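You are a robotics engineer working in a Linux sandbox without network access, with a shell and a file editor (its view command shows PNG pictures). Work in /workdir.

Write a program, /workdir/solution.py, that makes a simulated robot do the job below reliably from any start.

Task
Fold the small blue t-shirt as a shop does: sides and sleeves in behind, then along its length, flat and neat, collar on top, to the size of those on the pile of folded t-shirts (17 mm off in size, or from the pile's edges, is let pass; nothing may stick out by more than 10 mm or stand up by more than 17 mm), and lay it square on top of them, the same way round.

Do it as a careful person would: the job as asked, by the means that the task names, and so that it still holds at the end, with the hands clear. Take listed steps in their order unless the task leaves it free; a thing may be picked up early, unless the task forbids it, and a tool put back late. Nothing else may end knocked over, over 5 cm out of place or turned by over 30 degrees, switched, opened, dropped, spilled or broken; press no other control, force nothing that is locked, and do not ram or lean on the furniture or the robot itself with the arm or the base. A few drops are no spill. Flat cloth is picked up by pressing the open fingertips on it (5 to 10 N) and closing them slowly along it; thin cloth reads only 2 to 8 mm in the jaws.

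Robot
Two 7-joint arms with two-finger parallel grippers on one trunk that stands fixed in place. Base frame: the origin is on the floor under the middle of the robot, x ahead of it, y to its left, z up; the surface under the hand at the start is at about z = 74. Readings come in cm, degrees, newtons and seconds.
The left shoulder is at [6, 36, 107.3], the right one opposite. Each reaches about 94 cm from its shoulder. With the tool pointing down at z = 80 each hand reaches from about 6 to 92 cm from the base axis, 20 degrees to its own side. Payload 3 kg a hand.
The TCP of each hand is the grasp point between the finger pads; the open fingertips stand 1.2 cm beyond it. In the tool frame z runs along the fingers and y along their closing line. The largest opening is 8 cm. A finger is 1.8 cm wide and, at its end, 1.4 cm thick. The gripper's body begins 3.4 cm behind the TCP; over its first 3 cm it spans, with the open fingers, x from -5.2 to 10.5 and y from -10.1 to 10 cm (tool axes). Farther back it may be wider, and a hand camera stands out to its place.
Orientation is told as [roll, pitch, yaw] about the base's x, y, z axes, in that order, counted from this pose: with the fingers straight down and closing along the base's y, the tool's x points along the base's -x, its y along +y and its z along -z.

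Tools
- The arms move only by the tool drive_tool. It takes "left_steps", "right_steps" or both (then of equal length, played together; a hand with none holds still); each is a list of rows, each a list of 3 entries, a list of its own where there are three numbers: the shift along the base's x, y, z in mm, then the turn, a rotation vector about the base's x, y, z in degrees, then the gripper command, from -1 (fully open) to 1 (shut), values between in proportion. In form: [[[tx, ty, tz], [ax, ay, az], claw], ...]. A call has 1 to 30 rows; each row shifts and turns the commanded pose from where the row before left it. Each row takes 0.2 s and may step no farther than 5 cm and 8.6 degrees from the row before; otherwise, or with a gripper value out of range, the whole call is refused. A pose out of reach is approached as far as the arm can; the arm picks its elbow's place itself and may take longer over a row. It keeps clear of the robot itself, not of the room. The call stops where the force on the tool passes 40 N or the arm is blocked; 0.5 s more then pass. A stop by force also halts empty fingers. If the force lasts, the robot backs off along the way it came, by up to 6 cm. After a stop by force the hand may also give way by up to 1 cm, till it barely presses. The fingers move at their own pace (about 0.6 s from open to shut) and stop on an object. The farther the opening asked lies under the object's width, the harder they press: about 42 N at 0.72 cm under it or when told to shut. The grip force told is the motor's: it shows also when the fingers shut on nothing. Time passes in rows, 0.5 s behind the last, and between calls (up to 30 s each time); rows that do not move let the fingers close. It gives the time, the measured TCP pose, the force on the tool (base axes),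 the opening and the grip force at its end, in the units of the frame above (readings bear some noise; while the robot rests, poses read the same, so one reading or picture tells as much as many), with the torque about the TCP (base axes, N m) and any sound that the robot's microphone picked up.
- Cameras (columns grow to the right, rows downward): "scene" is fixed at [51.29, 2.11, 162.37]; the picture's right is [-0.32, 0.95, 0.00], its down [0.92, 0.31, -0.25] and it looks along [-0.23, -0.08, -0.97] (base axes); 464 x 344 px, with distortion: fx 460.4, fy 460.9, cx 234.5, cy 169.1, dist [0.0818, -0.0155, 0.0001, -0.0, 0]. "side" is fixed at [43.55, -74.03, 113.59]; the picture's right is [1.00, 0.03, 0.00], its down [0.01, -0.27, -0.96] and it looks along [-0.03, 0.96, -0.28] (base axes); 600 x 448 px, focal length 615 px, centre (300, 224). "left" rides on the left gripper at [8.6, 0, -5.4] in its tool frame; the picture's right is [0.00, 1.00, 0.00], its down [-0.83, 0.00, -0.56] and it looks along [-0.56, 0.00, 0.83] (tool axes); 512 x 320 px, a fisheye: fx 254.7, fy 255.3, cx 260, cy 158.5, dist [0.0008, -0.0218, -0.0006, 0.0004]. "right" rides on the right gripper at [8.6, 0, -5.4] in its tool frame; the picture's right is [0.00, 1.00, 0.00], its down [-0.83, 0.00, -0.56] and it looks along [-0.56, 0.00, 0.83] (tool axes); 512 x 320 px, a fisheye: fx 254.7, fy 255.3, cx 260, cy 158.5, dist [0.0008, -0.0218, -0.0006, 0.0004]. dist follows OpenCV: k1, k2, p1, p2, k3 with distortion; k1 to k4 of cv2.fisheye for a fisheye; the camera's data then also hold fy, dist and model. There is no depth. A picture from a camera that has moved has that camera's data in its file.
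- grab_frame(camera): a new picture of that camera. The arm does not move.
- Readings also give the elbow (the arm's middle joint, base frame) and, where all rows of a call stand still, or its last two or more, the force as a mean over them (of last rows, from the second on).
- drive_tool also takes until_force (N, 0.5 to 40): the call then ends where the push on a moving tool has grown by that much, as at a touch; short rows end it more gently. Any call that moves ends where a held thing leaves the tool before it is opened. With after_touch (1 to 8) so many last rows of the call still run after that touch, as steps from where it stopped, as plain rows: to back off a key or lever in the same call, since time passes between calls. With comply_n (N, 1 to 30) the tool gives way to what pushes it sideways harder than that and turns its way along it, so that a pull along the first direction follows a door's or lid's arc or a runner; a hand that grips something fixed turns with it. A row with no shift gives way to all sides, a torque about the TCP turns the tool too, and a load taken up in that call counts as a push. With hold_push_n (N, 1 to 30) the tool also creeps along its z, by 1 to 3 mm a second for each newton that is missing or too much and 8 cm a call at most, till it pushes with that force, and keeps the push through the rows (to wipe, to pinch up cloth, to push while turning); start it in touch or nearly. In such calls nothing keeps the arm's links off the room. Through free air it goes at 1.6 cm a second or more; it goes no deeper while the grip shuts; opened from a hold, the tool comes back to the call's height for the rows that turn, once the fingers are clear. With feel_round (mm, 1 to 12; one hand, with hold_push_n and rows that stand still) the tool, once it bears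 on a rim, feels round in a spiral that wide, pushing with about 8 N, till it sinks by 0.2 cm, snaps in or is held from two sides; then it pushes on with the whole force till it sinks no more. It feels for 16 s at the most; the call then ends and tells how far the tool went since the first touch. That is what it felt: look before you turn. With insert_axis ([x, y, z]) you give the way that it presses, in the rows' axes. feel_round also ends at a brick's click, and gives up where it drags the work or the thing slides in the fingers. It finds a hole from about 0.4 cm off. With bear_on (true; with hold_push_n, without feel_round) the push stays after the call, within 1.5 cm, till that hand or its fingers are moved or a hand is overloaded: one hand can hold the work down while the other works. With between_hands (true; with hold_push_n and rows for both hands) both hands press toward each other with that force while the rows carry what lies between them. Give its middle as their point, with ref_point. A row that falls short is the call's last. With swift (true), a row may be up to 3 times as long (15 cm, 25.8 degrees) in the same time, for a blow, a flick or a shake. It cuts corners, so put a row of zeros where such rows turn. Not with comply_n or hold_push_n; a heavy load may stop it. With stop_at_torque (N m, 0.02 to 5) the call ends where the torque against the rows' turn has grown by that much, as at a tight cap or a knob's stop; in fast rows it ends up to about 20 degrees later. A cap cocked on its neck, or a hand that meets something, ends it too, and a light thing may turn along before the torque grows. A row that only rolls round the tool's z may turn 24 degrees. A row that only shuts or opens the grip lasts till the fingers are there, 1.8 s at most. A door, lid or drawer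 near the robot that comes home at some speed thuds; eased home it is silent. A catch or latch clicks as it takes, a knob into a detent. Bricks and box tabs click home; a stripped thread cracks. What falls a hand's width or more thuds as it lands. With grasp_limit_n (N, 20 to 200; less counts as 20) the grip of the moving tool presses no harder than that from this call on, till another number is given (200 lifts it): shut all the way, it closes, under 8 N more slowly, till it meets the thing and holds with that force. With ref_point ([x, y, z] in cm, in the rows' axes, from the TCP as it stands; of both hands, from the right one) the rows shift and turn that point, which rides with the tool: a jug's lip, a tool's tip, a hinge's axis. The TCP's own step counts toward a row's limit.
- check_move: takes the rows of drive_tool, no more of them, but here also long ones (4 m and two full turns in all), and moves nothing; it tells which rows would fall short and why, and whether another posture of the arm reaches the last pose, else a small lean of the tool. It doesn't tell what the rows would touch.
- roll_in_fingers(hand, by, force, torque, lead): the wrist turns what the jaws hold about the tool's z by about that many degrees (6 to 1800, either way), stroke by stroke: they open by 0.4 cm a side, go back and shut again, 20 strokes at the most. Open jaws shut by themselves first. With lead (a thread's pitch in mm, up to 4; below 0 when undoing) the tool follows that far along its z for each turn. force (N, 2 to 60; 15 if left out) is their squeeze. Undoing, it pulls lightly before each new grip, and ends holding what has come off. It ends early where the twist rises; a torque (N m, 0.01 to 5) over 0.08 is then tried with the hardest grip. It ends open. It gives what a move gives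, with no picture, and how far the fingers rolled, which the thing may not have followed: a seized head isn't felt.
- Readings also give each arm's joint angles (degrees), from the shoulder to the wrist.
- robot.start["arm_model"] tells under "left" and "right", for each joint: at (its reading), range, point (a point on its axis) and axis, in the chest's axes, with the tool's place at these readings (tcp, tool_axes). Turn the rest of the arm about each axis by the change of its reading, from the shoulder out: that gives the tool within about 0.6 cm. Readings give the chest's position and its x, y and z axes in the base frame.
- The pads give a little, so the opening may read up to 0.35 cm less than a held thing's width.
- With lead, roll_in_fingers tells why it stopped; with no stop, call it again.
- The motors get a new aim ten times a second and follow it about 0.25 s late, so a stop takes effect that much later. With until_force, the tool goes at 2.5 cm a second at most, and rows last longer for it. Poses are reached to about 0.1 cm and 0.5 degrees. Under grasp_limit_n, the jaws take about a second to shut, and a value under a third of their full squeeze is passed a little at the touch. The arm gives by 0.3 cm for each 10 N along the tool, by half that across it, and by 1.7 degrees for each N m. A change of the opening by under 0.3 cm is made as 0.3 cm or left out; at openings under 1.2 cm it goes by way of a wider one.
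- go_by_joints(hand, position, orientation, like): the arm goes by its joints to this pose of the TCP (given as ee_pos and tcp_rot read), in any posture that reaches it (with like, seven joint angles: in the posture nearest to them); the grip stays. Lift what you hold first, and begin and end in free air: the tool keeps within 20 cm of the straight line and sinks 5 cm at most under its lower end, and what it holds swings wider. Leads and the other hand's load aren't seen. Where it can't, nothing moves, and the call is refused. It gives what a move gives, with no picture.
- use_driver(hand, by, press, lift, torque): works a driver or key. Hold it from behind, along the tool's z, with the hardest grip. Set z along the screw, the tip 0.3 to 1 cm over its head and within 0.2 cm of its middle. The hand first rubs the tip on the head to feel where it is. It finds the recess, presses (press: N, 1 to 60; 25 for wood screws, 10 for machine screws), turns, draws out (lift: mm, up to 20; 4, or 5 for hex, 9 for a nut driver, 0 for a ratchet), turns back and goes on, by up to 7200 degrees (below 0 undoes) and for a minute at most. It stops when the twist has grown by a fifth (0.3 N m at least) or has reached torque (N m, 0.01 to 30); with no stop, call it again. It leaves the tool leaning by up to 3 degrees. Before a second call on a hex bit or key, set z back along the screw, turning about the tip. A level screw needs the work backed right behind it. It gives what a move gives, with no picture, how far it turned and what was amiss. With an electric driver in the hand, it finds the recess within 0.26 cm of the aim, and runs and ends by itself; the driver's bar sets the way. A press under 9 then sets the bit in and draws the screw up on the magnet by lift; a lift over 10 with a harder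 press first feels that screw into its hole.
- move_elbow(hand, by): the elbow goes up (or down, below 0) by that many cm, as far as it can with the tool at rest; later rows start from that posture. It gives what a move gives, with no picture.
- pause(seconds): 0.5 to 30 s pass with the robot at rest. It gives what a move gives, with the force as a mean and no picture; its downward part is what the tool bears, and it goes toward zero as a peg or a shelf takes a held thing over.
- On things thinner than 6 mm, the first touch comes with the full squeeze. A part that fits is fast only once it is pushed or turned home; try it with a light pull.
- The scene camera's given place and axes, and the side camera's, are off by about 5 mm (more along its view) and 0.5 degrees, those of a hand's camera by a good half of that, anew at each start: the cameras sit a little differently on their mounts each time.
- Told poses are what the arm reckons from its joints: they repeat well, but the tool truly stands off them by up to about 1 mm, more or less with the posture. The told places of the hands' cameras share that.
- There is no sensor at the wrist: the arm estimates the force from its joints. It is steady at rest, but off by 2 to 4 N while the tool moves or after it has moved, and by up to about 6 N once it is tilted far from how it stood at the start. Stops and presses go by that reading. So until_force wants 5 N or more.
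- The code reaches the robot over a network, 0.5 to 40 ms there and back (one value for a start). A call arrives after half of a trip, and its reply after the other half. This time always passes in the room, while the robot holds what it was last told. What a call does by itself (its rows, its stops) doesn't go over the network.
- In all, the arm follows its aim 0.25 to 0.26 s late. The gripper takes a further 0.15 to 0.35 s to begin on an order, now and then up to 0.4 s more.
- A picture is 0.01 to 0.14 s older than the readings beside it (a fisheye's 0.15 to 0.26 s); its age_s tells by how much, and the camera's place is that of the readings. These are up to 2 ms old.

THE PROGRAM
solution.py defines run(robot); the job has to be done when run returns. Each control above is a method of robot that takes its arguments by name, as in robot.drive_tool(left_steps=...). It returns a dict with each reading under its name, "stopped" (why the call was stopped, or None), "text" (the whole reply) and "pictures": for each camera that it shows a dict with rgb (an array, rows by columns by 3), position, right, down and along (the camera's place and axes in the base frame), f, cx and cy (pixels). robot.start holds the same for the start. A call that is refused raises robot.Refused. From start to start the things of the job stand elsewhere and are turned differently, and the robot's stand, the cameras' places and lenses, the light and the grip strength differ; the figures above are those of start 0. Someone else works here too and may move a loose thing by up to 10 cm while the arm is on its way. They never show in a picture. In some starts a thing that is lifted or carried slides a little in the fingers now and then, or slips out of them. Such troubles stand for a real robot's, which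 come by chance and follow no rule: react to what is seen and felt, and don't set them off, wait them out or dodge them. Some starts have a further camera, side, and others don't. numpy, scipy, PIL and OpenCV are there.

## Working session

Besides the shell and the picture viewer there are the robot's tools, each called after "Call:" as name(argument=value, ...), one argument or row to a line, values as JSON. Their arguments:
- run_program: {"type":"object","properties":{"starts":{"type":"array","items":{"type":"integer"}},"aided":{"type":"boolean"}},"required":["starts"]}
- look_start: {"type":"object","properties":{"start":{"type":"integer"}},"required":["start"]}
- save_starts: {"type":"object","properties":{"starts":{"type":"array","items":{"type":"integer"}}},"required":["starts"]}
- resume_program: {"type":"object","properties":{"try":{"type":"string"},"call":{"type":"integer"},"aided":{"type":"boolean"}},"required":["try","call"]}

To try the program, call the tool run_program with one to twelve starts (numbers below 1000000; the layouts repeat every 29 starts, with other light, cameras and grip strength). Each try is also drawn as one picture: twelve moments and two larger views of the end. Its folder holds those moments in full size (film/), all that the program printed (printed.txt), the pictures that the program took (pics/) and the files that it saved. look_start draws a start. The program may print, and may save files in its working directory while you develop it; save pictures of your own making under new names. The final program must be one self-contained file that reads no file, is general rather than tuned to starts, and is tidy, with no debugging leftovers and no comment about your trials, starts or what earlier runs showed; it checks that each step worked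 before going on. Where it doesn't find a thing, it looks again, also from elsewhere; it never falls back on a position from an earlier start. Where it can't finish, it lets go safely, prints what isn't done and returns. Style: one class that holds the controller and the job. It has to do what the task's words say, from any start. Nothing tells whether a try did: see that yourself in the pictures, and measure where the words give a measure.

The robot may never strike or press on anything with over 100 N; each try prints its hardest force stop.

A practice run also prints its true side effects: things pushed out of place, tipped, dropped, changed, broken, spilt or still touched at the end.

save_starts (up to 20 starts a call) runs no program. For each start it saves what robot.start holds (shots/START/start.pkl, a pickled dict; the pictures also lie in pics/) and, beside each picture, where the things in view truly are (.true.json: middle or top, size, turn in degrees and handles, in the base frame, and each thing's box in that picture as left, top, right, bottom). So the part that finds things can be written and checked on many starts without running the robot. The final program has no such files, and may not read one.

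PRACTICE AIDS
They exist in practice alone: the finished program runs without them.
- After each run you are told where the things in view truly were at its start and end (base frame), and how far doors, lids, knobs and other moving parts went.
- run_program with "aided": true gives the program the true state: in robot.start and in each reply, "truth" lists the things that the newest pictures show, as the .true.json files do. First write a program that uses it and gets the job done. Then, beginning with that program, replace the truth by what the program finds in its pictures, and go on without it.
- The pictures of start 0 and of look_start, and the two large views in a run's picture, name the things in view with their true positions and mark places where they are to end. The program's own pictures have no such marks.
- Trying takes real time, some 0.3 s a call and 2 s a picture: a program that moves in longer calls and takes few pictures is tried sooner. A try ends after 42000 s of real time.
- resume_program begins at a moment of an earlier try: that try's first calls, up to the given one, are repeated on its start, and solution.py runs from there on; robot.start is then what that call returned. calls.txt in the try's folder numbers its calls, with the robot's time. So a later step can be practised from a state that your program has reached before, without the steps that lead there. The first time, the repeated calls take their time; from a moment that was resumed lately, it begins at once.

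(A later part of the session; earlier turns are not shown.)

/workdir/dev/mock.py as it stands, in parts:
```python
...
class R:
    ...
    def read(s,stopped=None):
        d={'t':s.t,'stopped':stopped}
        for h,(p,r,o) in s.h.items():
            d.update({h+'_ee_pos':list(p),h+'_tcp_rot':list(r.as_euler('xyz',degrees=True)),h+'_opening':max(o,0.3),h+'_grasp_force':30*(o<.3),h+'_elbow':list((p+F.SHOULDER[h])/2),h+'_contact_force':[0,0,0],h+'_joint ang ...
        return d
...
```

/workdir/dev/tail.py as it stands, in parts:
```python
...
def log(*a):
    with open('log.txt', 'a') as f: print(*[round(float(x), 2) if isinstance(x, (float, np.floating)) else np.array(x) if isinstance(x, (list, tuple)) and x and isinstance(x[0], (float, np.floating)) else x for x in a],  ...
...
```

```bash
cd /workdir && python - <<'E'
import glob,re,numpy as np
np.set_printoptions(precision=0,suppress=True,linewidth=220)
def nums(l): return np.array([float(x) for x in re.findall(r'-?\d+\.?\d*',l)])
for d in ['017_start58','018_start87','018_start112','017_start89','018_start122','018_start133','017_start75']:
    L=open('runs/'+d+'/log.txt').read().split('\n'); on=0; print(d)
    for a,b in zip(L,L[1:]):
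        if a.startswith('side_is_in left True'): on=1
        if a.startswith('fold_length'): break
        if on and a.startswith('  t=') and b.startswith('    J'):
            parts=a.split('|')[1:]; J=nums(b).reshape(len(parts),10)
            print('   ',a.split('|')[0][:9],*[f'{p[0]}{nums(p)[:3]} E{j[:3]} J{j[3:]}' for p,j in zip(parts,J)])
E
```

```text
017_start58
      t=70.8  l[59. 12. 95.] E[ 21.  32. 136.] J[  2.  15.  23. 119.  -8.  47. -70.] r[ 54. -17.  95.] E[ 16. -32. 138.] J[ 24.   4.  -3. 132.   0.  43. -60.]
      t=74.4  l[70.  3. 76.] E[ 37.  31. 115.] J[  1.  64.  36.  77. -40.  55. -52.] r[ 68. -11.  76.] E[ 33. -25. 122.] J[ 23.  48.  -2.  96.   5.  39. -64.]
      t=77.3  l[67.  4. 76.] E[ 37.  32. 117.] J[ -1.  61.  36.  84. -41.  52. -50.] r[ 65. -11.  76.] E[ 32. -25. 124.] J[ 24.  45.  -2. 101.   5.  36. -62.]
      t=79.4  l[50.  6. 92.] E[ 22.  36. 136.] J[-24.  19.  59. 130. -25.  42. -47.] r[47. -8. 92.] E[ 15. -30. 138.] J[ 36.   5.  -2. 137.   1.  37. -48.]
      t=81.3  l[32.  9. 77.] E[ 25.  31. 134.] J[  4.  23.  30. 153. -59.  13.  -8.] r[30. -6. 77.] E[ 18. -23. 135.] J[ 47.  18.   3. 156.  -7.   6. -25.]
      t=83.8  l[29.  9. 84.] E[ 11.  30. 139.] J[-25.  -0.  75. 164.   2.  15. -51.] r[27. -6. 84.] E[ 11. -29. 139.] J[ 48.   2.   7. 162.  -0.  17. -26.]
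018_start87
      t=77.2  l[59. 12. 95.] E[ 22.  32. 136.] J[  1.  15.  23. 119.  -8.  48. -71.] r[ 54. -17.  95.] E[ 16. -32. 138.] J[ 26.   4.  -4. 133.   0.  43. -59.]
      t=81.1  l[69.  3. 75.] E[ 37.  31. 115.] J[ -1.  65.  38.  76. -42.  56. -53.] r[ 67. -11.  75.] E[ 33. -25. 123.] J[ 23.  47.  -1.  97.   5.  39. -62.]
      t=84.0  l[67.  4. 76.] E[ 37.  32. 117.] J[ -2.  62.  39.  83. -42.  54. -50.] r[ 65. -11.  76.] E[ 32. -25. 124.] J[ 23.  44.  -1. 102.   5.  37. -62.]
      t=85.0  l[65.  4. 83.] E[ 35.  34. 123.] J[ -8.  51.  43.  95. -42.  52. -47.] r[ 63. -11.  83.] E[ 27. -25. 130.] J[ 28.  33.  -4. 111.   4.  36. -59.]
      t=86.7  l[48.  6. 93.] E[ 21.  36. 136.] J[-32.  18.  67. 132. -25.  44. -46.] r[46. -8. 93.] E[ 14. -30. 138.] J[ 35.   3.  -1. 139.   0.  38. -46.]
      t=89.1  l[30.  9. 77.] E[ 24.  31. 134.] J[  2.  21.  34. 155. -60.  14.  -6.] r[28. -6. 77.] E[ 17. -23. 135.] J[ 48.  16.   3. 159. -10.   5. -19.]
      t=91.7  l[27.  9. 84.] E[ 16.  36. 139.] J[-57.  12.  99. 165. -36.  21. -23.] r[25. -6. 84.] E[ 10. -30. 139.] J[ 48.  -1.  10. 163.   1.  18. -23.]
018_start112
      t=77.9  l[64. 11. 95.] E[ 26.  33. 133.] J[ -4.  25.  29. 107. -15.  52. -77.] r[ 54. -17.  95.] E[ 16. -32. 138.] J[ 24.   4.  -2. 133.   1.  43. -49.]
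      t=82.1  l[73.  1. 76.] E[ 38.  30. 107.] J[ -2.  84.  61.  56. -65.  74. -62.] r[ 68. -13.  75.] E[ 33. -26. 123.] J[ 21.  47.  -2.  97.   6.  39. -56.]
      t=85.0  l[71.  2. 76.] E[ 38.  33. 109.] J[ -7.  80.  61.  67. -66.  70. -57.] r[ 66. -13.  76.] E[ 32. -25. 124.] J[ 22.  45.  -2. 102.   6.  37. -54.]
      t=86.7  l[69.  2. 83.] E[ 38.  37. 114.] J[-15.  72.  65.  81. -66.  69. -52.] r[ 64. -12.  83.] E[ 28. -26. 129.] J[ 26.  33.  -3. 110.   4.  37. -51.]
      t=89.0  l[53.  7. 93.] E[ 31.  48. 125.] J[-43.  55.  83. 122. -61.  67. -39.] r[48. -7. 93.] E[ 16. -29. 138.] J[ 35.   6.  -0. 134.   0.  39. -37.]
      t=90.9  l[47.  9. 92.] E[ 28.  50. 127.] J[-51.  50.  87. 134. -60.  61. -36.] r[43. -5. 92.] E[ 14. -30. 139.] J[ 37.   3.   2. 141.   0.  36. -31.]
      t=92.5  l[47.  9. 92.] E[ 19.  37. 137.] J[-42.  16.  75. 138. -24.  40. -59.]
      t=94.6  l[39. 12. 87.] E[ 16.  36. 138.] J[-58.   9.  90. 154. -20.  27. -58.] r[34. -2. 87.] E[ 13. -28. 138.] J[ 42.   4.   8. 149.  -1.  27. -20.]
      t=95.7  l[35. 13. 77.] E[ 25.  34. 134.] J[-10.  22.  36. 154. -59.  15. -28.] r[31. -1. 77.] E[ 18. -22. 134.] J[ 48.  20.   5. 149.  -9.  11. -10.]
      t=98.4  l[32. 14. 84.] E[ 16.  38. 138.] J[-67.  12.  98. 164. -35.  21. -46.] r[28. -0. 84.] E[ 13. -27. 138.] J[ 48.   6.   9. 153.  -3.  22. -10.]
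017_start89
      t=68.1  l[ 61. -11.  83.] E[ 29.  18. 122.] J[35. 49.  7. 82. -7. 50. 42.] r[ 37. -10.  83.] E[ 16. -30. 138.] J[ 16.   8.  22. 156.  -9.  18.  49.]
      t=71.2  l[63. -8. 84.] E[ 30.  20. 122.] J[32. 48.  7. 82. -7. 51. 38.] r[40. -7. 84.] E[ 18. -29. 137.] J[ 17.  10.  22. 148. -10.  22.  50.]
      t=75.1  l[61.  7. 95.] E[ 24.  31. 134.] J[  5.  22.  24. 109. -12.  51. -57.] r[ 60. -23.  95.] E[ 19. -34. 137.] J[ -1.  10.  14. 125.  -3.  46. -71.]
      t=78.5  l[72. -2. 76.] E[ 37.  25. 111.] J[ 13.  70.  29.  59. -30.  60. -53.] r[ 71. -17.  76.] E[ 35. -31. 121.] J[  7.  51.  11.  90. -11.  43. -64.]
      t=85.2  l[70. -2. 76.] E[ 36.  26. 114.] J[ 11.  66.  29.  68. -31.  56. -50.] r[ 69. -17.  76.] E[ 35. -31. 122.] J[  7.  48.  11.  96. -11.  40. -64.]
      t=87.9  l[52. -1. 92.] E[ 24.  31. 134.] J[ -0.  23.  41. 118. -21.  46. -40.] r[ 51. -16.  92.] E[ 16. -32. 138.] J[  5.   4.  19. 138.  -2.  38. -61.]
      t=89.8  l[33.  0. 77.] E[ 25.  26. 132.] J[ 18.  27.  27. 142. -42.  18. -10.] r[ 33. -15.  77.] E[ 21. -28. 136.] J[ 25.  16.   6. 162. -32.   3. -24.]
      t=92.0  l[31.  0. 84.] E[ 18.  29. 137.] J[  8.  13.  43. 149. -24.  23. -21.] r[ 30. -15.  84.] E[  9. -31. 139.] J[ 10.  -5.  35. 168.  10.  18. -52.]
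018_start122
      t=83.7  l[40. 17. 83.] E[ 17.  32. 138.] J[  1.   6.  26. 158. -11.  17.  24.] r[62.  7. 83.] E[ 29. -20. 124.] J[34. 45.  4. 89. -3. 46. 54.]
      t=87.4  l[43. 14. 84.] E[ 19.  32. 137.] J[ -1.  10.  30. 150. -14.  22.  27.] r[65.  4. 84.] E[ 30. -21. 124.] J[31. 45.  3. 87. -3. 48. 50.]
      t=91.1  l[66. 21. 95.] E[ 25.  37. 134.] J[-18.  24.  34. 110. -17.  52. -80.] r[59. -8. 95.] E[ 22. -31. 135.] J[  9.  18.  20. 115.  -8.  49. -42.]
      t=94.1  l[76. 11. 76.] E[ 38.  30. 114.] J[  4.  65.  24.  67. -26.  57. -74.] r[72. -3. 76.] E[ 36. -25. 115.] J[ 16.  61.  15.  71. -13.  52. -44.]
      t=100.8 l[73. 12. 76.] E[ 37.  32. 116.] J[  2.  60.  24.  76. -27.  53. -72.] r[70. -3. 76.] E[ 35. -26. 117.] J[ 16.  58.  15.  78. -13.  49. -42.]
      t=102.2 l[72. 12. 83.] E[ 34.  33. 123.] J[ -2.  47.  27.  90. -26.  48. -70.] r[68. -2. 83.] E[ 32. -26. 124.] J[ 16.  46.  15.  89. -14.  48. -39.]
      t=104.5 l[55. 16. 93.] E[ 19.  35. 137.] J[-16.  11.  38. 131. -10.  41. -76.] r[52.  1. 93.] E[ 22. -28. 135.] J[ 19.  19.  22. 118. -10.  46. -29.]
      t=107.2 l[37. 20. 77.] E[ 22.  34. 136.] J[ -1.  16.  17. 160. -45.   7. -45.] r[34.  6. 78.] E[ 22. -21. 132.] J[ 36.  28.  18. 134. -23.  21.  -2.]
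      t=109.4 l[34. 21. 84.] E[  8.  30. 139.] J[-15.  -9.  49. 168.  20.  21. -90.] r[31.  6. 84.] E[ 18. -24. 136.] J[ 32.  16.  25. 138. -15.  28.  -5.]
018_start133
      t=70.9  l[59. -2. 83.] E[ 28.  24. 127.] J[ 26.  38.  12. 103. -11.  40.  46.] r[35. -7. 83.] E[ 16. -29. 138.] J[ 23.   8.  20. 155.  -9.  18.  49.]
      t=74.0  l[62. -1. 84.] E[ 29.  24. 127.] J[ 24.  39.  11.  99. -10.  43.  42.] r[38. -6. 84.] E[ 17. -29. 137.] J[ 21.  10.  21. 149. -10.  22.  48.]
      t=77.9  l[58. 12. 95.] E[ 21.  33. 136.] J[ -3.  14.  28. 121.  -9.  47. -56.] r[ 59. -18.  95.] E[ 20. -33. 137.] J[  3.  12.  16. 123.  -4.  46. -71.]
      t=80.9  l[70.  5. 75.] E[ 36.  28. 117.] J[ 10.  59.  21.  79. -21.  50. -51.] r[ 71. -10.  76.] E[ 35. -28. 119.] J[ 12.  54.  12.  84. -12.  47. -65.]
      t=87.5  l[68.  5. 76.] E[ 36.  28. 119.] J[  9.  55.  21.  85. -22.  47. -50.] r[ 68. -10.  76.] E[ 35. -28. 121.] J[ 12.  51.  12.  91. -12.  44. -64.]
      t=89.0  l[66.  5. 83.] E[ 32.  29. 125.] J[  8.  43.  23.  97. -22.  45. -47.] r[ 66. -10.  83.] E[ 31. -29. 127.] J[ 11.  38.  13. 102. -12.  41. -62.]
      t=91.3  l[49.  3. 93.] E[ 18.  31. 137.] J[  4.  11.  33. 129.  -9.  42. -43.] r[ 50. -11.  93.] E[ 16. -31. 138.] J[  9.   5.  20. 136.  -3.  39. -61.]
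      t=93.2  l[30.  2. 77.] E[ 21.  25. 134.] J[ 26.  21.  22. 149. -36.  13.  -6.] r[ 31. -13.  77.] E[ 20. -28. 136.] J[ 26.  14.   9. 162. -32.   4. -26.]
      t=95.3  l[27.  2. 84.] E[ 13.  28. 138.] J[ 14.   5.  42. 156. -10.  20. -22.] r[ 28. -13.  84.] E[  7. -31. 139.] J[ 13.  -7.  37. 169.  14.  20. -56.]
017_start75
      t=67.2  l[59. -5. 83.] E[ 28.  22. 126.] J[29. 40.  9. 99. -9. 42. 46.] r[35. -6. 83.] E[ 17. -28. 137.] J[ 21.  10.  22. 152. -12.  19.  52.]
      t=70.2  l[61. -4. 84.] E[ 29.  22. 126.] J[28. 40. 10. 97. -9. 44. 40.] r[37. -4. 84.] E[ 17. -28. 137.] J[ 23.  11.  22. 148. -12.  22.  56.]
      t=74.7  l[58. 11. 95.] E[ 21.  32. 136.] J[  0.  15.  26. 120.  -9.  47. -59.] r[ 57. -19.  95.] E[ 18. -33. 138.] J[  5.   8.  14. 128.  -2.  44. -68.]
      t=77.6  l[69.  4. 76.] E[ 36.  27. 118.] J[ 12.  58.  20.  80. -21.  49. -53.] r[ 69. -11.  76.] E[ 35. -28. 121.] J[ 12.  50.  11.  91. -11.  42. -62.]
      t=79.8  l[67.  4. 76.] E[ 35.  27. 120.] J[ 11.  54.  20.  87. -21.  45. -51.] r[ 67. -11.  76.] E[ 34. -28. 123.] J[ 12.  48.  11.  97. -11.  39. -62.]
      t=82.5  l[49.  4. 92.] E[ 20.  30. 136.] J[  6.  14.  31. 129. -11.  40. -46.] r[ 49. -11.  91.] E[ 16. -31. 138.] J[ 12.   6.  18. 137.  -4.  37. -57.]
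      t=84.4  l[32.  4. 77.] E[ 22.  25. 134.] J[ 26.  22.  18. 150. -35.  12. -13.] r[ 32. -11.  77.] E[ 20. -27. 135.] J[ 30.  17.   7. 159. -31.   4. -22.]
      t=86.4  l[29.  4. 84.] E[ 14.  29. 138.] J[ 13.   6.  38. 157. -11.  19. -29.] r[ 29. -11.  84.] E[ 10. -30. 139.] J[ 17.  -2.  32. 167.   5.  15. -45.]
```

```bash
cd /workdir && wc -l src.py && ls dev runs
```

```text
888 src.py
dev:
base.py
cam.py
drag.py
e1.py
e2.py
e3.py
ed.py
layouts.py
lenfold.py
mock.py
mockdev.py
mont.py
om.py
par.py
skew.py
src_v1.py
src_v2.py
src_v3.py
src_v4.py
t1.py
t2.py
t3.py
t4.py
tail.py
tmpl.py
var.py
x1.py
x2.py
x3.py
x4.py
x5.py
xbase.py
xres.py

runs:
002_start1
004_start1
005_start1
005_start18
005_start26
005_start4
006_start120
006_start149
006_start178
006_start207
006_start236
006_start33
006_start62
006_start91
007_start149
007_start178
007_start207
007_start236
007_start265
008_start207
009_start207
010_start4
011_start31
011_start35
011_start36
011_start42
011_start53
011_start56
012_start30
012_start46
012_start48
012_start60
012_start64
012_start65
012_start71
012_start82
013_start82
014_start82
015_start82
016_start0
017_start100
017_start111
017_start58
017_start59
017_start61
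017_start69
017_start75
017_start77
017_start85
017_start89
017_start93
017_start94
018_start106
018_start112
018_start114
018_start119
018_start122
018_start123
018_start127
018_start129
018_start133
018_start140
018_start87
018_start88
```

```bash
cd /workdir && sed -n 1,330p src.py
```

```text
"""Fold a t-shirt as a shop does and lay it on the pile of folded ones.

The shirt lies face down. Both hands fold each side in, then the collar half over the
hem half, which brings the front to the top. The packet is turned round on the table,
and the right hand draws it up onto the pile by a corner of its fold.

Lengths are in cm and angles in degrees. A frame is (x, y, heading) on the table; its own
coordinates are (along, across), with "along" pointing toward the collar. A pose is
(x, y, z, yaw, lean toward x, lean toward y, opening).
"""
from contextlib import suppress

import cv2
import numpy as np
from scipy.interpolate import CubicHermiteSpline
from scipy.ndimage import map_coordinates
from scipy.optimize import least_squares
from scipy.spatial.transform import Rotation


class ShirtFolder:
    HANDS = ("left", "right")
    SIDE = {"left": 1, "right": -1}
    OTHER = {"left": "right", "right": "left"}
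    SHOULDER = {"left": np.array([6.0, 36.0, 107.3]), "right": np.array([6.0, -36.0, 107.3])}
    WRIST_RANGE = (24.0, 69.0)
    FINGERTIP = 1.2
    TRIES = 4

    # Half of the shirt's outline, from the middle of the hem to the middle of the neck.
    HALF_OUTLINE = np.array([(0, 0), (0, 16.65), (26.2, 16.65), (24.8, 20.45), (33.8, 26.05),
                             (39.35, 16.75), (40.85, 13.45), (43.3, 7.2), (44.9, 5.45),
                             (43.5, 2.8), (43.15, 0)])
    LENGTH = 44.9

    # The top view that all pictures are mapped to.
    CELL = 0.2
    GRID_X = np.arange(8, 116, CELL, dtype=np.float32)
    GRID_Y = np.arange(-85, 75, CELL, dtype=np.float32)

    # Side fold grips: along, across, skew of the closing line, bite, allowance for the fold's roundness.
    # The hem end is folded a little narrower, so that the collar half covers it.
    SLEEVE = (34.0, 25.9, 10, 3.3, 1.5)
    HEM = (1.8, 16.65, 0, 3.0, -0.15)
    # Length fold grips, on the shoulders: across, bite, allowance, height at which they let go.
    COLLAR = (7.5, 4.6, 0.9, 2.2)
    # A packet drawn by its corner trails like a cart whose axle is this far behind the grip.
    TRAIL = 18.0
    # The corner is carried this high over the pile, so that the packet does not shove the top shirt.
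    PULL_HEIGHT = 10.0
    PULL_SLOPE = 1.2
    LEAST_BEND = 0
    # The pile's rim holds the lower half back: the packet turns left by this angle and its halves shift by this much.
    PULL_TURN = 2.0
    PULL_SHEAR = 0.9
    # What the job lets pass in size and place.
    TOLERANCE = 1.7

    class Trouble(Exception):
        """The job cannot be finished."""

    class Mishap(Trouble):
        """A step went wrong and may be tried again."""

    def __init__(self, robot):
        self.robot = robot
        self.state = robot.start
        self.table = 74.0
        self.rise = 4.0
        self.shirt = self.pile = self.packet = None
        self.length = self.width = self.size = self.front = None
        self.folded = set()
        self.bare = np.zeros((len(self.GRID_X), len(self.GRID_Y)), bool)
        self.camera_shift = {hand: self.camera_offset(hand) for hand in self.HANDS}
        self.aim = {hand: np.array([0, 0, 0, 0, 0, 0, self.state[hand + "_opening"]], float) for hand in self.HANDS}
        self.sent = {}
        for hand in self.HANDS:
            self.resync(hand)

    # ------------------------------------------------------------------ geometry

    @staticmethod
    def heading(angle):
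        return np.array([np.cos(np.radians(angle)), np.sin(np.radians(angle))])

    @staticmethod
    def bearing(vector):
        return np.degrees(np.arctan2(vector[1], vector[0]))

    def to_base(self, frame, local):
        c, s = self.heading(frame[2])
        return np.asarray(local) @ np.array([[c, s], [-s, c]]) + frame[:2]

    def to_local(self, frame, points):
        c, s = self.heading(frame[2])
        return (np.asarray(points)[..., :2] - frame[:2]) @ np.array([[c, -s], [s, c]])

    def moved(self, frame, along, across, turn=0):
        return np.append(self.to_base(frame, (along, across)), frame[2] + turn)

    @staticmethod
    def trace(corners):
        return np.vstack([np.linspace(a, b, 12) for a, b in zip(corners, corners[1:])])

    def rectangle(self, margin=0.0):
        corners = np.array([(1, 1), (1, -1), (-1, -1), (-1, 1), (1, 1)])
        return self.trace(corners * (self.length / 2 + margin, self.width / 2 + margin))

    def clearance(self, frame, outline):
        """The least distance of an outline from the pile."""
        local = np.abs(self.to_local(self.pile, self.to_base(frame, outline))) - (self.length / 2, self.width / 2)
        return np.linalg.norm(np.maximum(local, 0), axis=1).min()

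    def floor_at(self, point):
        """The height above the table of what a shirt would lie on at a point."""
        over_pile = self.length is not None and self.clearance(np.append(point, 0), np.zeros((1, 2))) == 0
        return self.rise if over_pile else 0.0

    @staticmethod
    def alike(frame, other):
        return np.linalg.norm((frame - other)[:2]) < 1.5 and abs(frame[2] - other[2]) < 5

    def span(self, hand, frame, along, across):
        """The level distance of a point of the frame from a shoulder."""
        return np.linalg.norm(self.to_base(frame, (along, across)) - self.SHOULDER[hand][:2])

    # -------------------------------------------------------------------- motion

    def pose(self, point, height, yaw, opening, lean=(0, 0)):
        """The fingertips this high above a point of the table."""
        return np.array([*point, self.table + self.FINGERTIP + height, yaw, *lean, opening], float)

    @staticmethod
    def changed(pose, shift=(0, 0), up=0.0, opening=None):
        return np.array([*(pose[:2] + shift), pose[2] + up, *pose[3:6], pose[6] if opening is None else opening])

    @staticmethod
    def attitude(yaw, lean):
        return Rotation.from_rotvec((lean[1], -lean[0], 0), degrees=True) * Rotation.from_euler("z", yaw, degrees=True)

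    def stretch(self, hand, pose):
        """The distance of the wrist from the shoulder."""
        outward = self.heading(self.bearing(pose[:2] - self.SHOULDER[hand][:2]))
        wrist = pose[:3] + self.attitude(pose[3], pose[4:6]).apply((0, 0, 20.7)) - 8.8 * np.append(outward, 0)
        return np.linalg.norm(wrist - self.SHOULDER[hand])

    def command(self, hand, pose):
        """The TCP's place and attitude for a pose; the hand leans where the arm would be too straight or too bent."""
        stretch, (least, most) = self.stretch(hand, pose), self.WRIST_RANGE
        outward, ahead = self.heading(self.bearing(pose[:2] - self.SHOULDER[hand][:2])), self.heading(pose[3])
        share = outward @ ahead
        extra = (ahead * np.clip(3.6 * max(stretch - most, 0) * share / (share ** 2 + 0.08), -15, 15)
                 - outward * np.clip(3 * (least - stretch), 0, 15))
        cosine, sine = self.heading(np.linalg.norm(extra))
        return pose[:3] + (0, 0, 0.9 * sine + self.FINGERTIP * (cosine - 1)), self.attitude(pose[3], pose[4:6] + extra)

    def place_of(self, hand):
        return np.array(self.state[hand + "_ee_pos"], float)

    def resync(self, hand):
        """Take the measured pose as the commanded one."""
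        attitude = Rotation.from_euler("xyz", self.state[hand + "_tcp_rot"], degrees=True)
        down = attitude.apply((0, 0, -1))
        lean = self.heading(self.bearing(down)) * np.degrees(np.arccos(min(-down[2], 1)))
        turn = (self.attitude(self.aim[hand][3], lean).inv() * attitude).as_rotvec(degrees=True)[2]
        self.aim[hand] = np.array([*self.place_of(hand), self.aim[hand][3] + turn, *lean, self.aim[hand][6]])
        self.sent[hand] = (self.place_of(hand), attitude)

    def rows_through(self, hand, poses):
        """Rows from the commanded pose through these; a turn too large for one row is made up in the next."""
        rows = []
        for pose in poses:
            (place, attitude), (last_place, last_attitude) = self.command(hand, pose), self.sent[hand]
            turn = (attitude * last_attitude.inv()).as_rotvec(degrees=True)
            turn *= 8.5 / max(np.linalg.norm(turn), 8.5)
            rows.append([(10 * (place - last_place)).tolist(), turn.tolist(), float(np.clip(1 - pose[6] / 4, -1, 1))])
            self.sent[hand] = (place, Rotation.from_rotvec(turn, degrees=True) * last_attitude)
        self.aim[hand] = poses[-1]
        return rows

    def fits_rows(self, hand, poses):
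        commands = [self.command(hand, pose) for pose in poses]
        return all(np.linalg.norm(b[0] - a[0]) < 4.6 and (b[1] * a[1].inv()).magnitude() < np.radians(8)
                   for a, b in zip(commands, commands[1:]))

    def plan(self, paths):
        """One pose a row for each hand, so that the hands pass their waypoints together."""
        steps = {hand: [self.aim[hand]] for hand in paths}
        for waypoints in zip(*paths.values()):
            ends = dict(zip(paths, waypoints))
            count = int(max(np.abs((end - steps[hand][-1])[:4] / (4.6, 4.6, 4.6, 8)).max() for hand, end in ends.items())) + 1
            while not all(self.fits_rows(hand, np.linspace(steps[hand][-1], end, count + 1)) for hand, end in ends.items()):
                count += 1
            for hand, end in ends.items():
                steps[hand].extend(np.linspace(steps[hand][-1], end, count + 1)[1:])
        return {hand: np.array(poses[1:]) for hand, poses in steps.items()}

    def drive(self, steps, **options):
        """One call of the robot; gives the reason if the hands did not get to its end."""
        self.state = self.robot.drive_tool(**{hand + "_steps": self.rows_through(hand, poses) for hand, poses in steps.items()}, **options)
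        stopped = self.state["stopped"]
        if not stopped and any(np.linalg.norm(self.sent[hand][0] - self.place_of(hand)) > 1.5 for hand in steps):
            stopped = "a hand fell short"
        if stopped:
            for hand in steps:
                self.resync(hand)
        return stopped

    def move(self, **paths):
        """Drive one hand or both through their waypoints; after a stop that is no bump, go on in shorter calls."""
        for batch in (30, 4, 4):
            steps = self.plan(paths)
            for first in range(0, len(next(iter(steps.values()))), batch):
                part = {hand: poses[first:first + batch] for hand, poses in steps.items()}
                stopped = self.drive(part)
                if stopped:
                    break
            if not stopped:
                return
            if "force" in stopped:
                break
            reached = np.argmin(sum(np.linalg.norm((poses - self.aim[hand])[:, :4], axis=1) for hand, poses in part.items()))
            paths = {hand: poses[first + reached:] for hand, poses in steps.items()}
            for hand in paths:
                self.raise_elbow(hand)
        raise self.Mishap(stopped)

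    def travel(self, **goals):
        """Go to new poses above the things on the table; two hands pass each other on their own sides."""
        middle = np.mean([(self.aim[hand][1], goal[1]) for hand, goal in goals.items()])
        paths = {}
        for hand, goal in goals.items():
            ways = np.array([self.aim[hand], goal])
            ways[:, 2] = np.maximum(ways[:, 2], self.table + 10)
            ways[:, 0] = np.maximum(ways[:, 0], 38)
            if len(goals) == 2:
                ways[:, 1] += self.SIDE[hand] * np.maximum(16 - self.SIDE[hand] * (ways[:, 1] - middle), 0)
            paths[hand] = [*ways, goal]
        self.move(**paths)
        for hand in goals:
            self.raise_elbow(hand)

    def raise_elbow(self, hand):
        """Bring an elbow that has drifted sideways back above the line from shoulder to hand."""
        line = np.append(self.SHOULDER[hand][:2], self.bearing(self.place_of(hand) - self.SHOULDER[hand]))
        along, across = self.to_local(line, self.state[hand + "_elbow"])
        if abs(across) > 9 and along > 5:
            self.state = self.robot.move_elbow(hand=hand, by=10)

    def feel(self, hand, point, expected):
        """The height of the surface at a point: where a hand that presses down sinks no further."""
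        self.travel(**{hand: self.pose(point, expected - self.table + 2, self.aim[hand][3], 4.0)})
        for _ in range(2 * self.TRIES):
            before = self.place_of(hand)[2]
            self.drive({hand: [self.aim[hand]] * 7}, hold_push_n=9)
            if before - self.place_of(hand)[2] < 0.08 and self.state[hand + "_contact_force"][2] > 5.5:
                break
        else:
            raise self.Trouble("no surface is felt")
        height = self.place_of(hand)[2] - self.FINGERTIP
        self.resync(hand)
        self.move(**{hand: [self.changed(self.aim[hand], up=8)]})
        self.resync(hand)
        return height

    def let_down(self):
        """Set down whatever the hands hold, open them and lift them clear."""
        for hand in self.HANDS:
            pose = self.aim[hand]
            if pose[6] == 0 and self.holds(hand):
                self.move(**{hand: [self.changed(pose, up=min(self.table + self.floor_at(pose[:2]) + 4 - pose[2], 0))]})
            if self.aim[hand][2] < self.table + 14 or pose[6] == 0:
                self.release([hand])

    # -------------------------------------------------------------------- vision

    def camera_offset(self, hand):
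        """How far a hand's camera sits to the right of its told place, from the open fingers' mirror line."""
        picture = self.state["pictures"][hand]
        grey = cv2.GaussianBlur(picture["rgb"].min(axis=2).astype(np.float32), (0, 0), 1.0)
        slope = cv2.Sobel(np.log(grey + 20), cv2.CV_32F, 1, 0)[235:280]
        told = float(self.project(picture, *self.place_of(hand))[0])
        arms, doubled = np.arange(85, 135), round(2 * told) + np.arange(-40, 41)
        scores = [-(slope[:, k // 2 - arms] * slope[:, k - k // 2 + arms]).sum() for k in doubled]
        return 0.048 * (told - doubled[np.argmax(scores)] / 2)

    def corrected(self, camera, picture):
        shift = self.camera_shift.get(camera, 0.0)
        return {**picture, "position": np.array(picture["position"]) + shift * np.array(picture["right"])}

    def look(self, *cameras):
        return [self.corrected(camera, self.robot.grab_frame(camera=camera)["pictures"][camera]) for camera in cameras]

    def viewpoint(self, hand, frame, floor, distance):
        """The pose within reach from which a hand's camera looks most steeply down on a frame's origin."""
        for lean in range(-12, 16, 3):
            pose = self.pose(frame[:2], floor - self.FINGERTIP, frame[2], 4.0, lean * self.heading(frame[2]))
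            pose[:3] += self.attitude(pose[3], pose[4:6]).apply((8.6 - 0.48 * distance, 0, 0.88 * distance - 5.4))
            if self.stretch(hand, pose) < self.WRIST_RANGE[1]:
                break
        return pose

    @staticmethod
    def project(picture, x, y, z):
        """Pixel coordinates of base-frame points; -1 where the camera cannot see them."""
        offset = [v - np.float32(p) for v, p in zip((x, y, z), picture["position"])]
        a, b, depth = (sum(v * np.float32(c) for v, c in zip(offset, picture[axis]))
                       for axis in ("right", "down", "along"))
        k = [float(v) for v in picture.get("dist", np.zeros(5))]
        if picture.get("model") == "fisheye":
            radius = np.hypot(a, b) + 1e-6
            angle = np.arctan2(radius, depth)
            t = angle * angle
            scale = angle * (1 + t * (k[0] + t * (k[1] + t * (k[2] + t * k[3])))) / radius
            seen = angle < 1.0
        else:
            front = np.maximum(depth, 1)
            t = np.minimum((a * a + b * b) / (front * front), 1)
            scale = (1 + t * (k[0] + t * (k[1] + t * k[4]))) / front
            seen = (depth > 1) & (t < 0.8)
        column = picture["f"] * a * scale + picture["cx"]
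        row = picture.get("fy", picture["f"]) * b * scale + picture["cy"]
        return np.where(seen, column, -1).astype(np.float32), row.astype(np.float32)

    def top_view(self, picture, colour, height):
        """Two masks on a plane at that height above the table: what has the colour, and the table round it."""
        r, g, b = cv2.split(cv2.GaussianBlur(picture["rgb"].astype(np.float32), (0, 0), 0.7))
        total = r + g + b + 15
        cool, red = (b - r) / total, (r - 2 * g + b) / total - 0.09
        around = cool < -0.1
```

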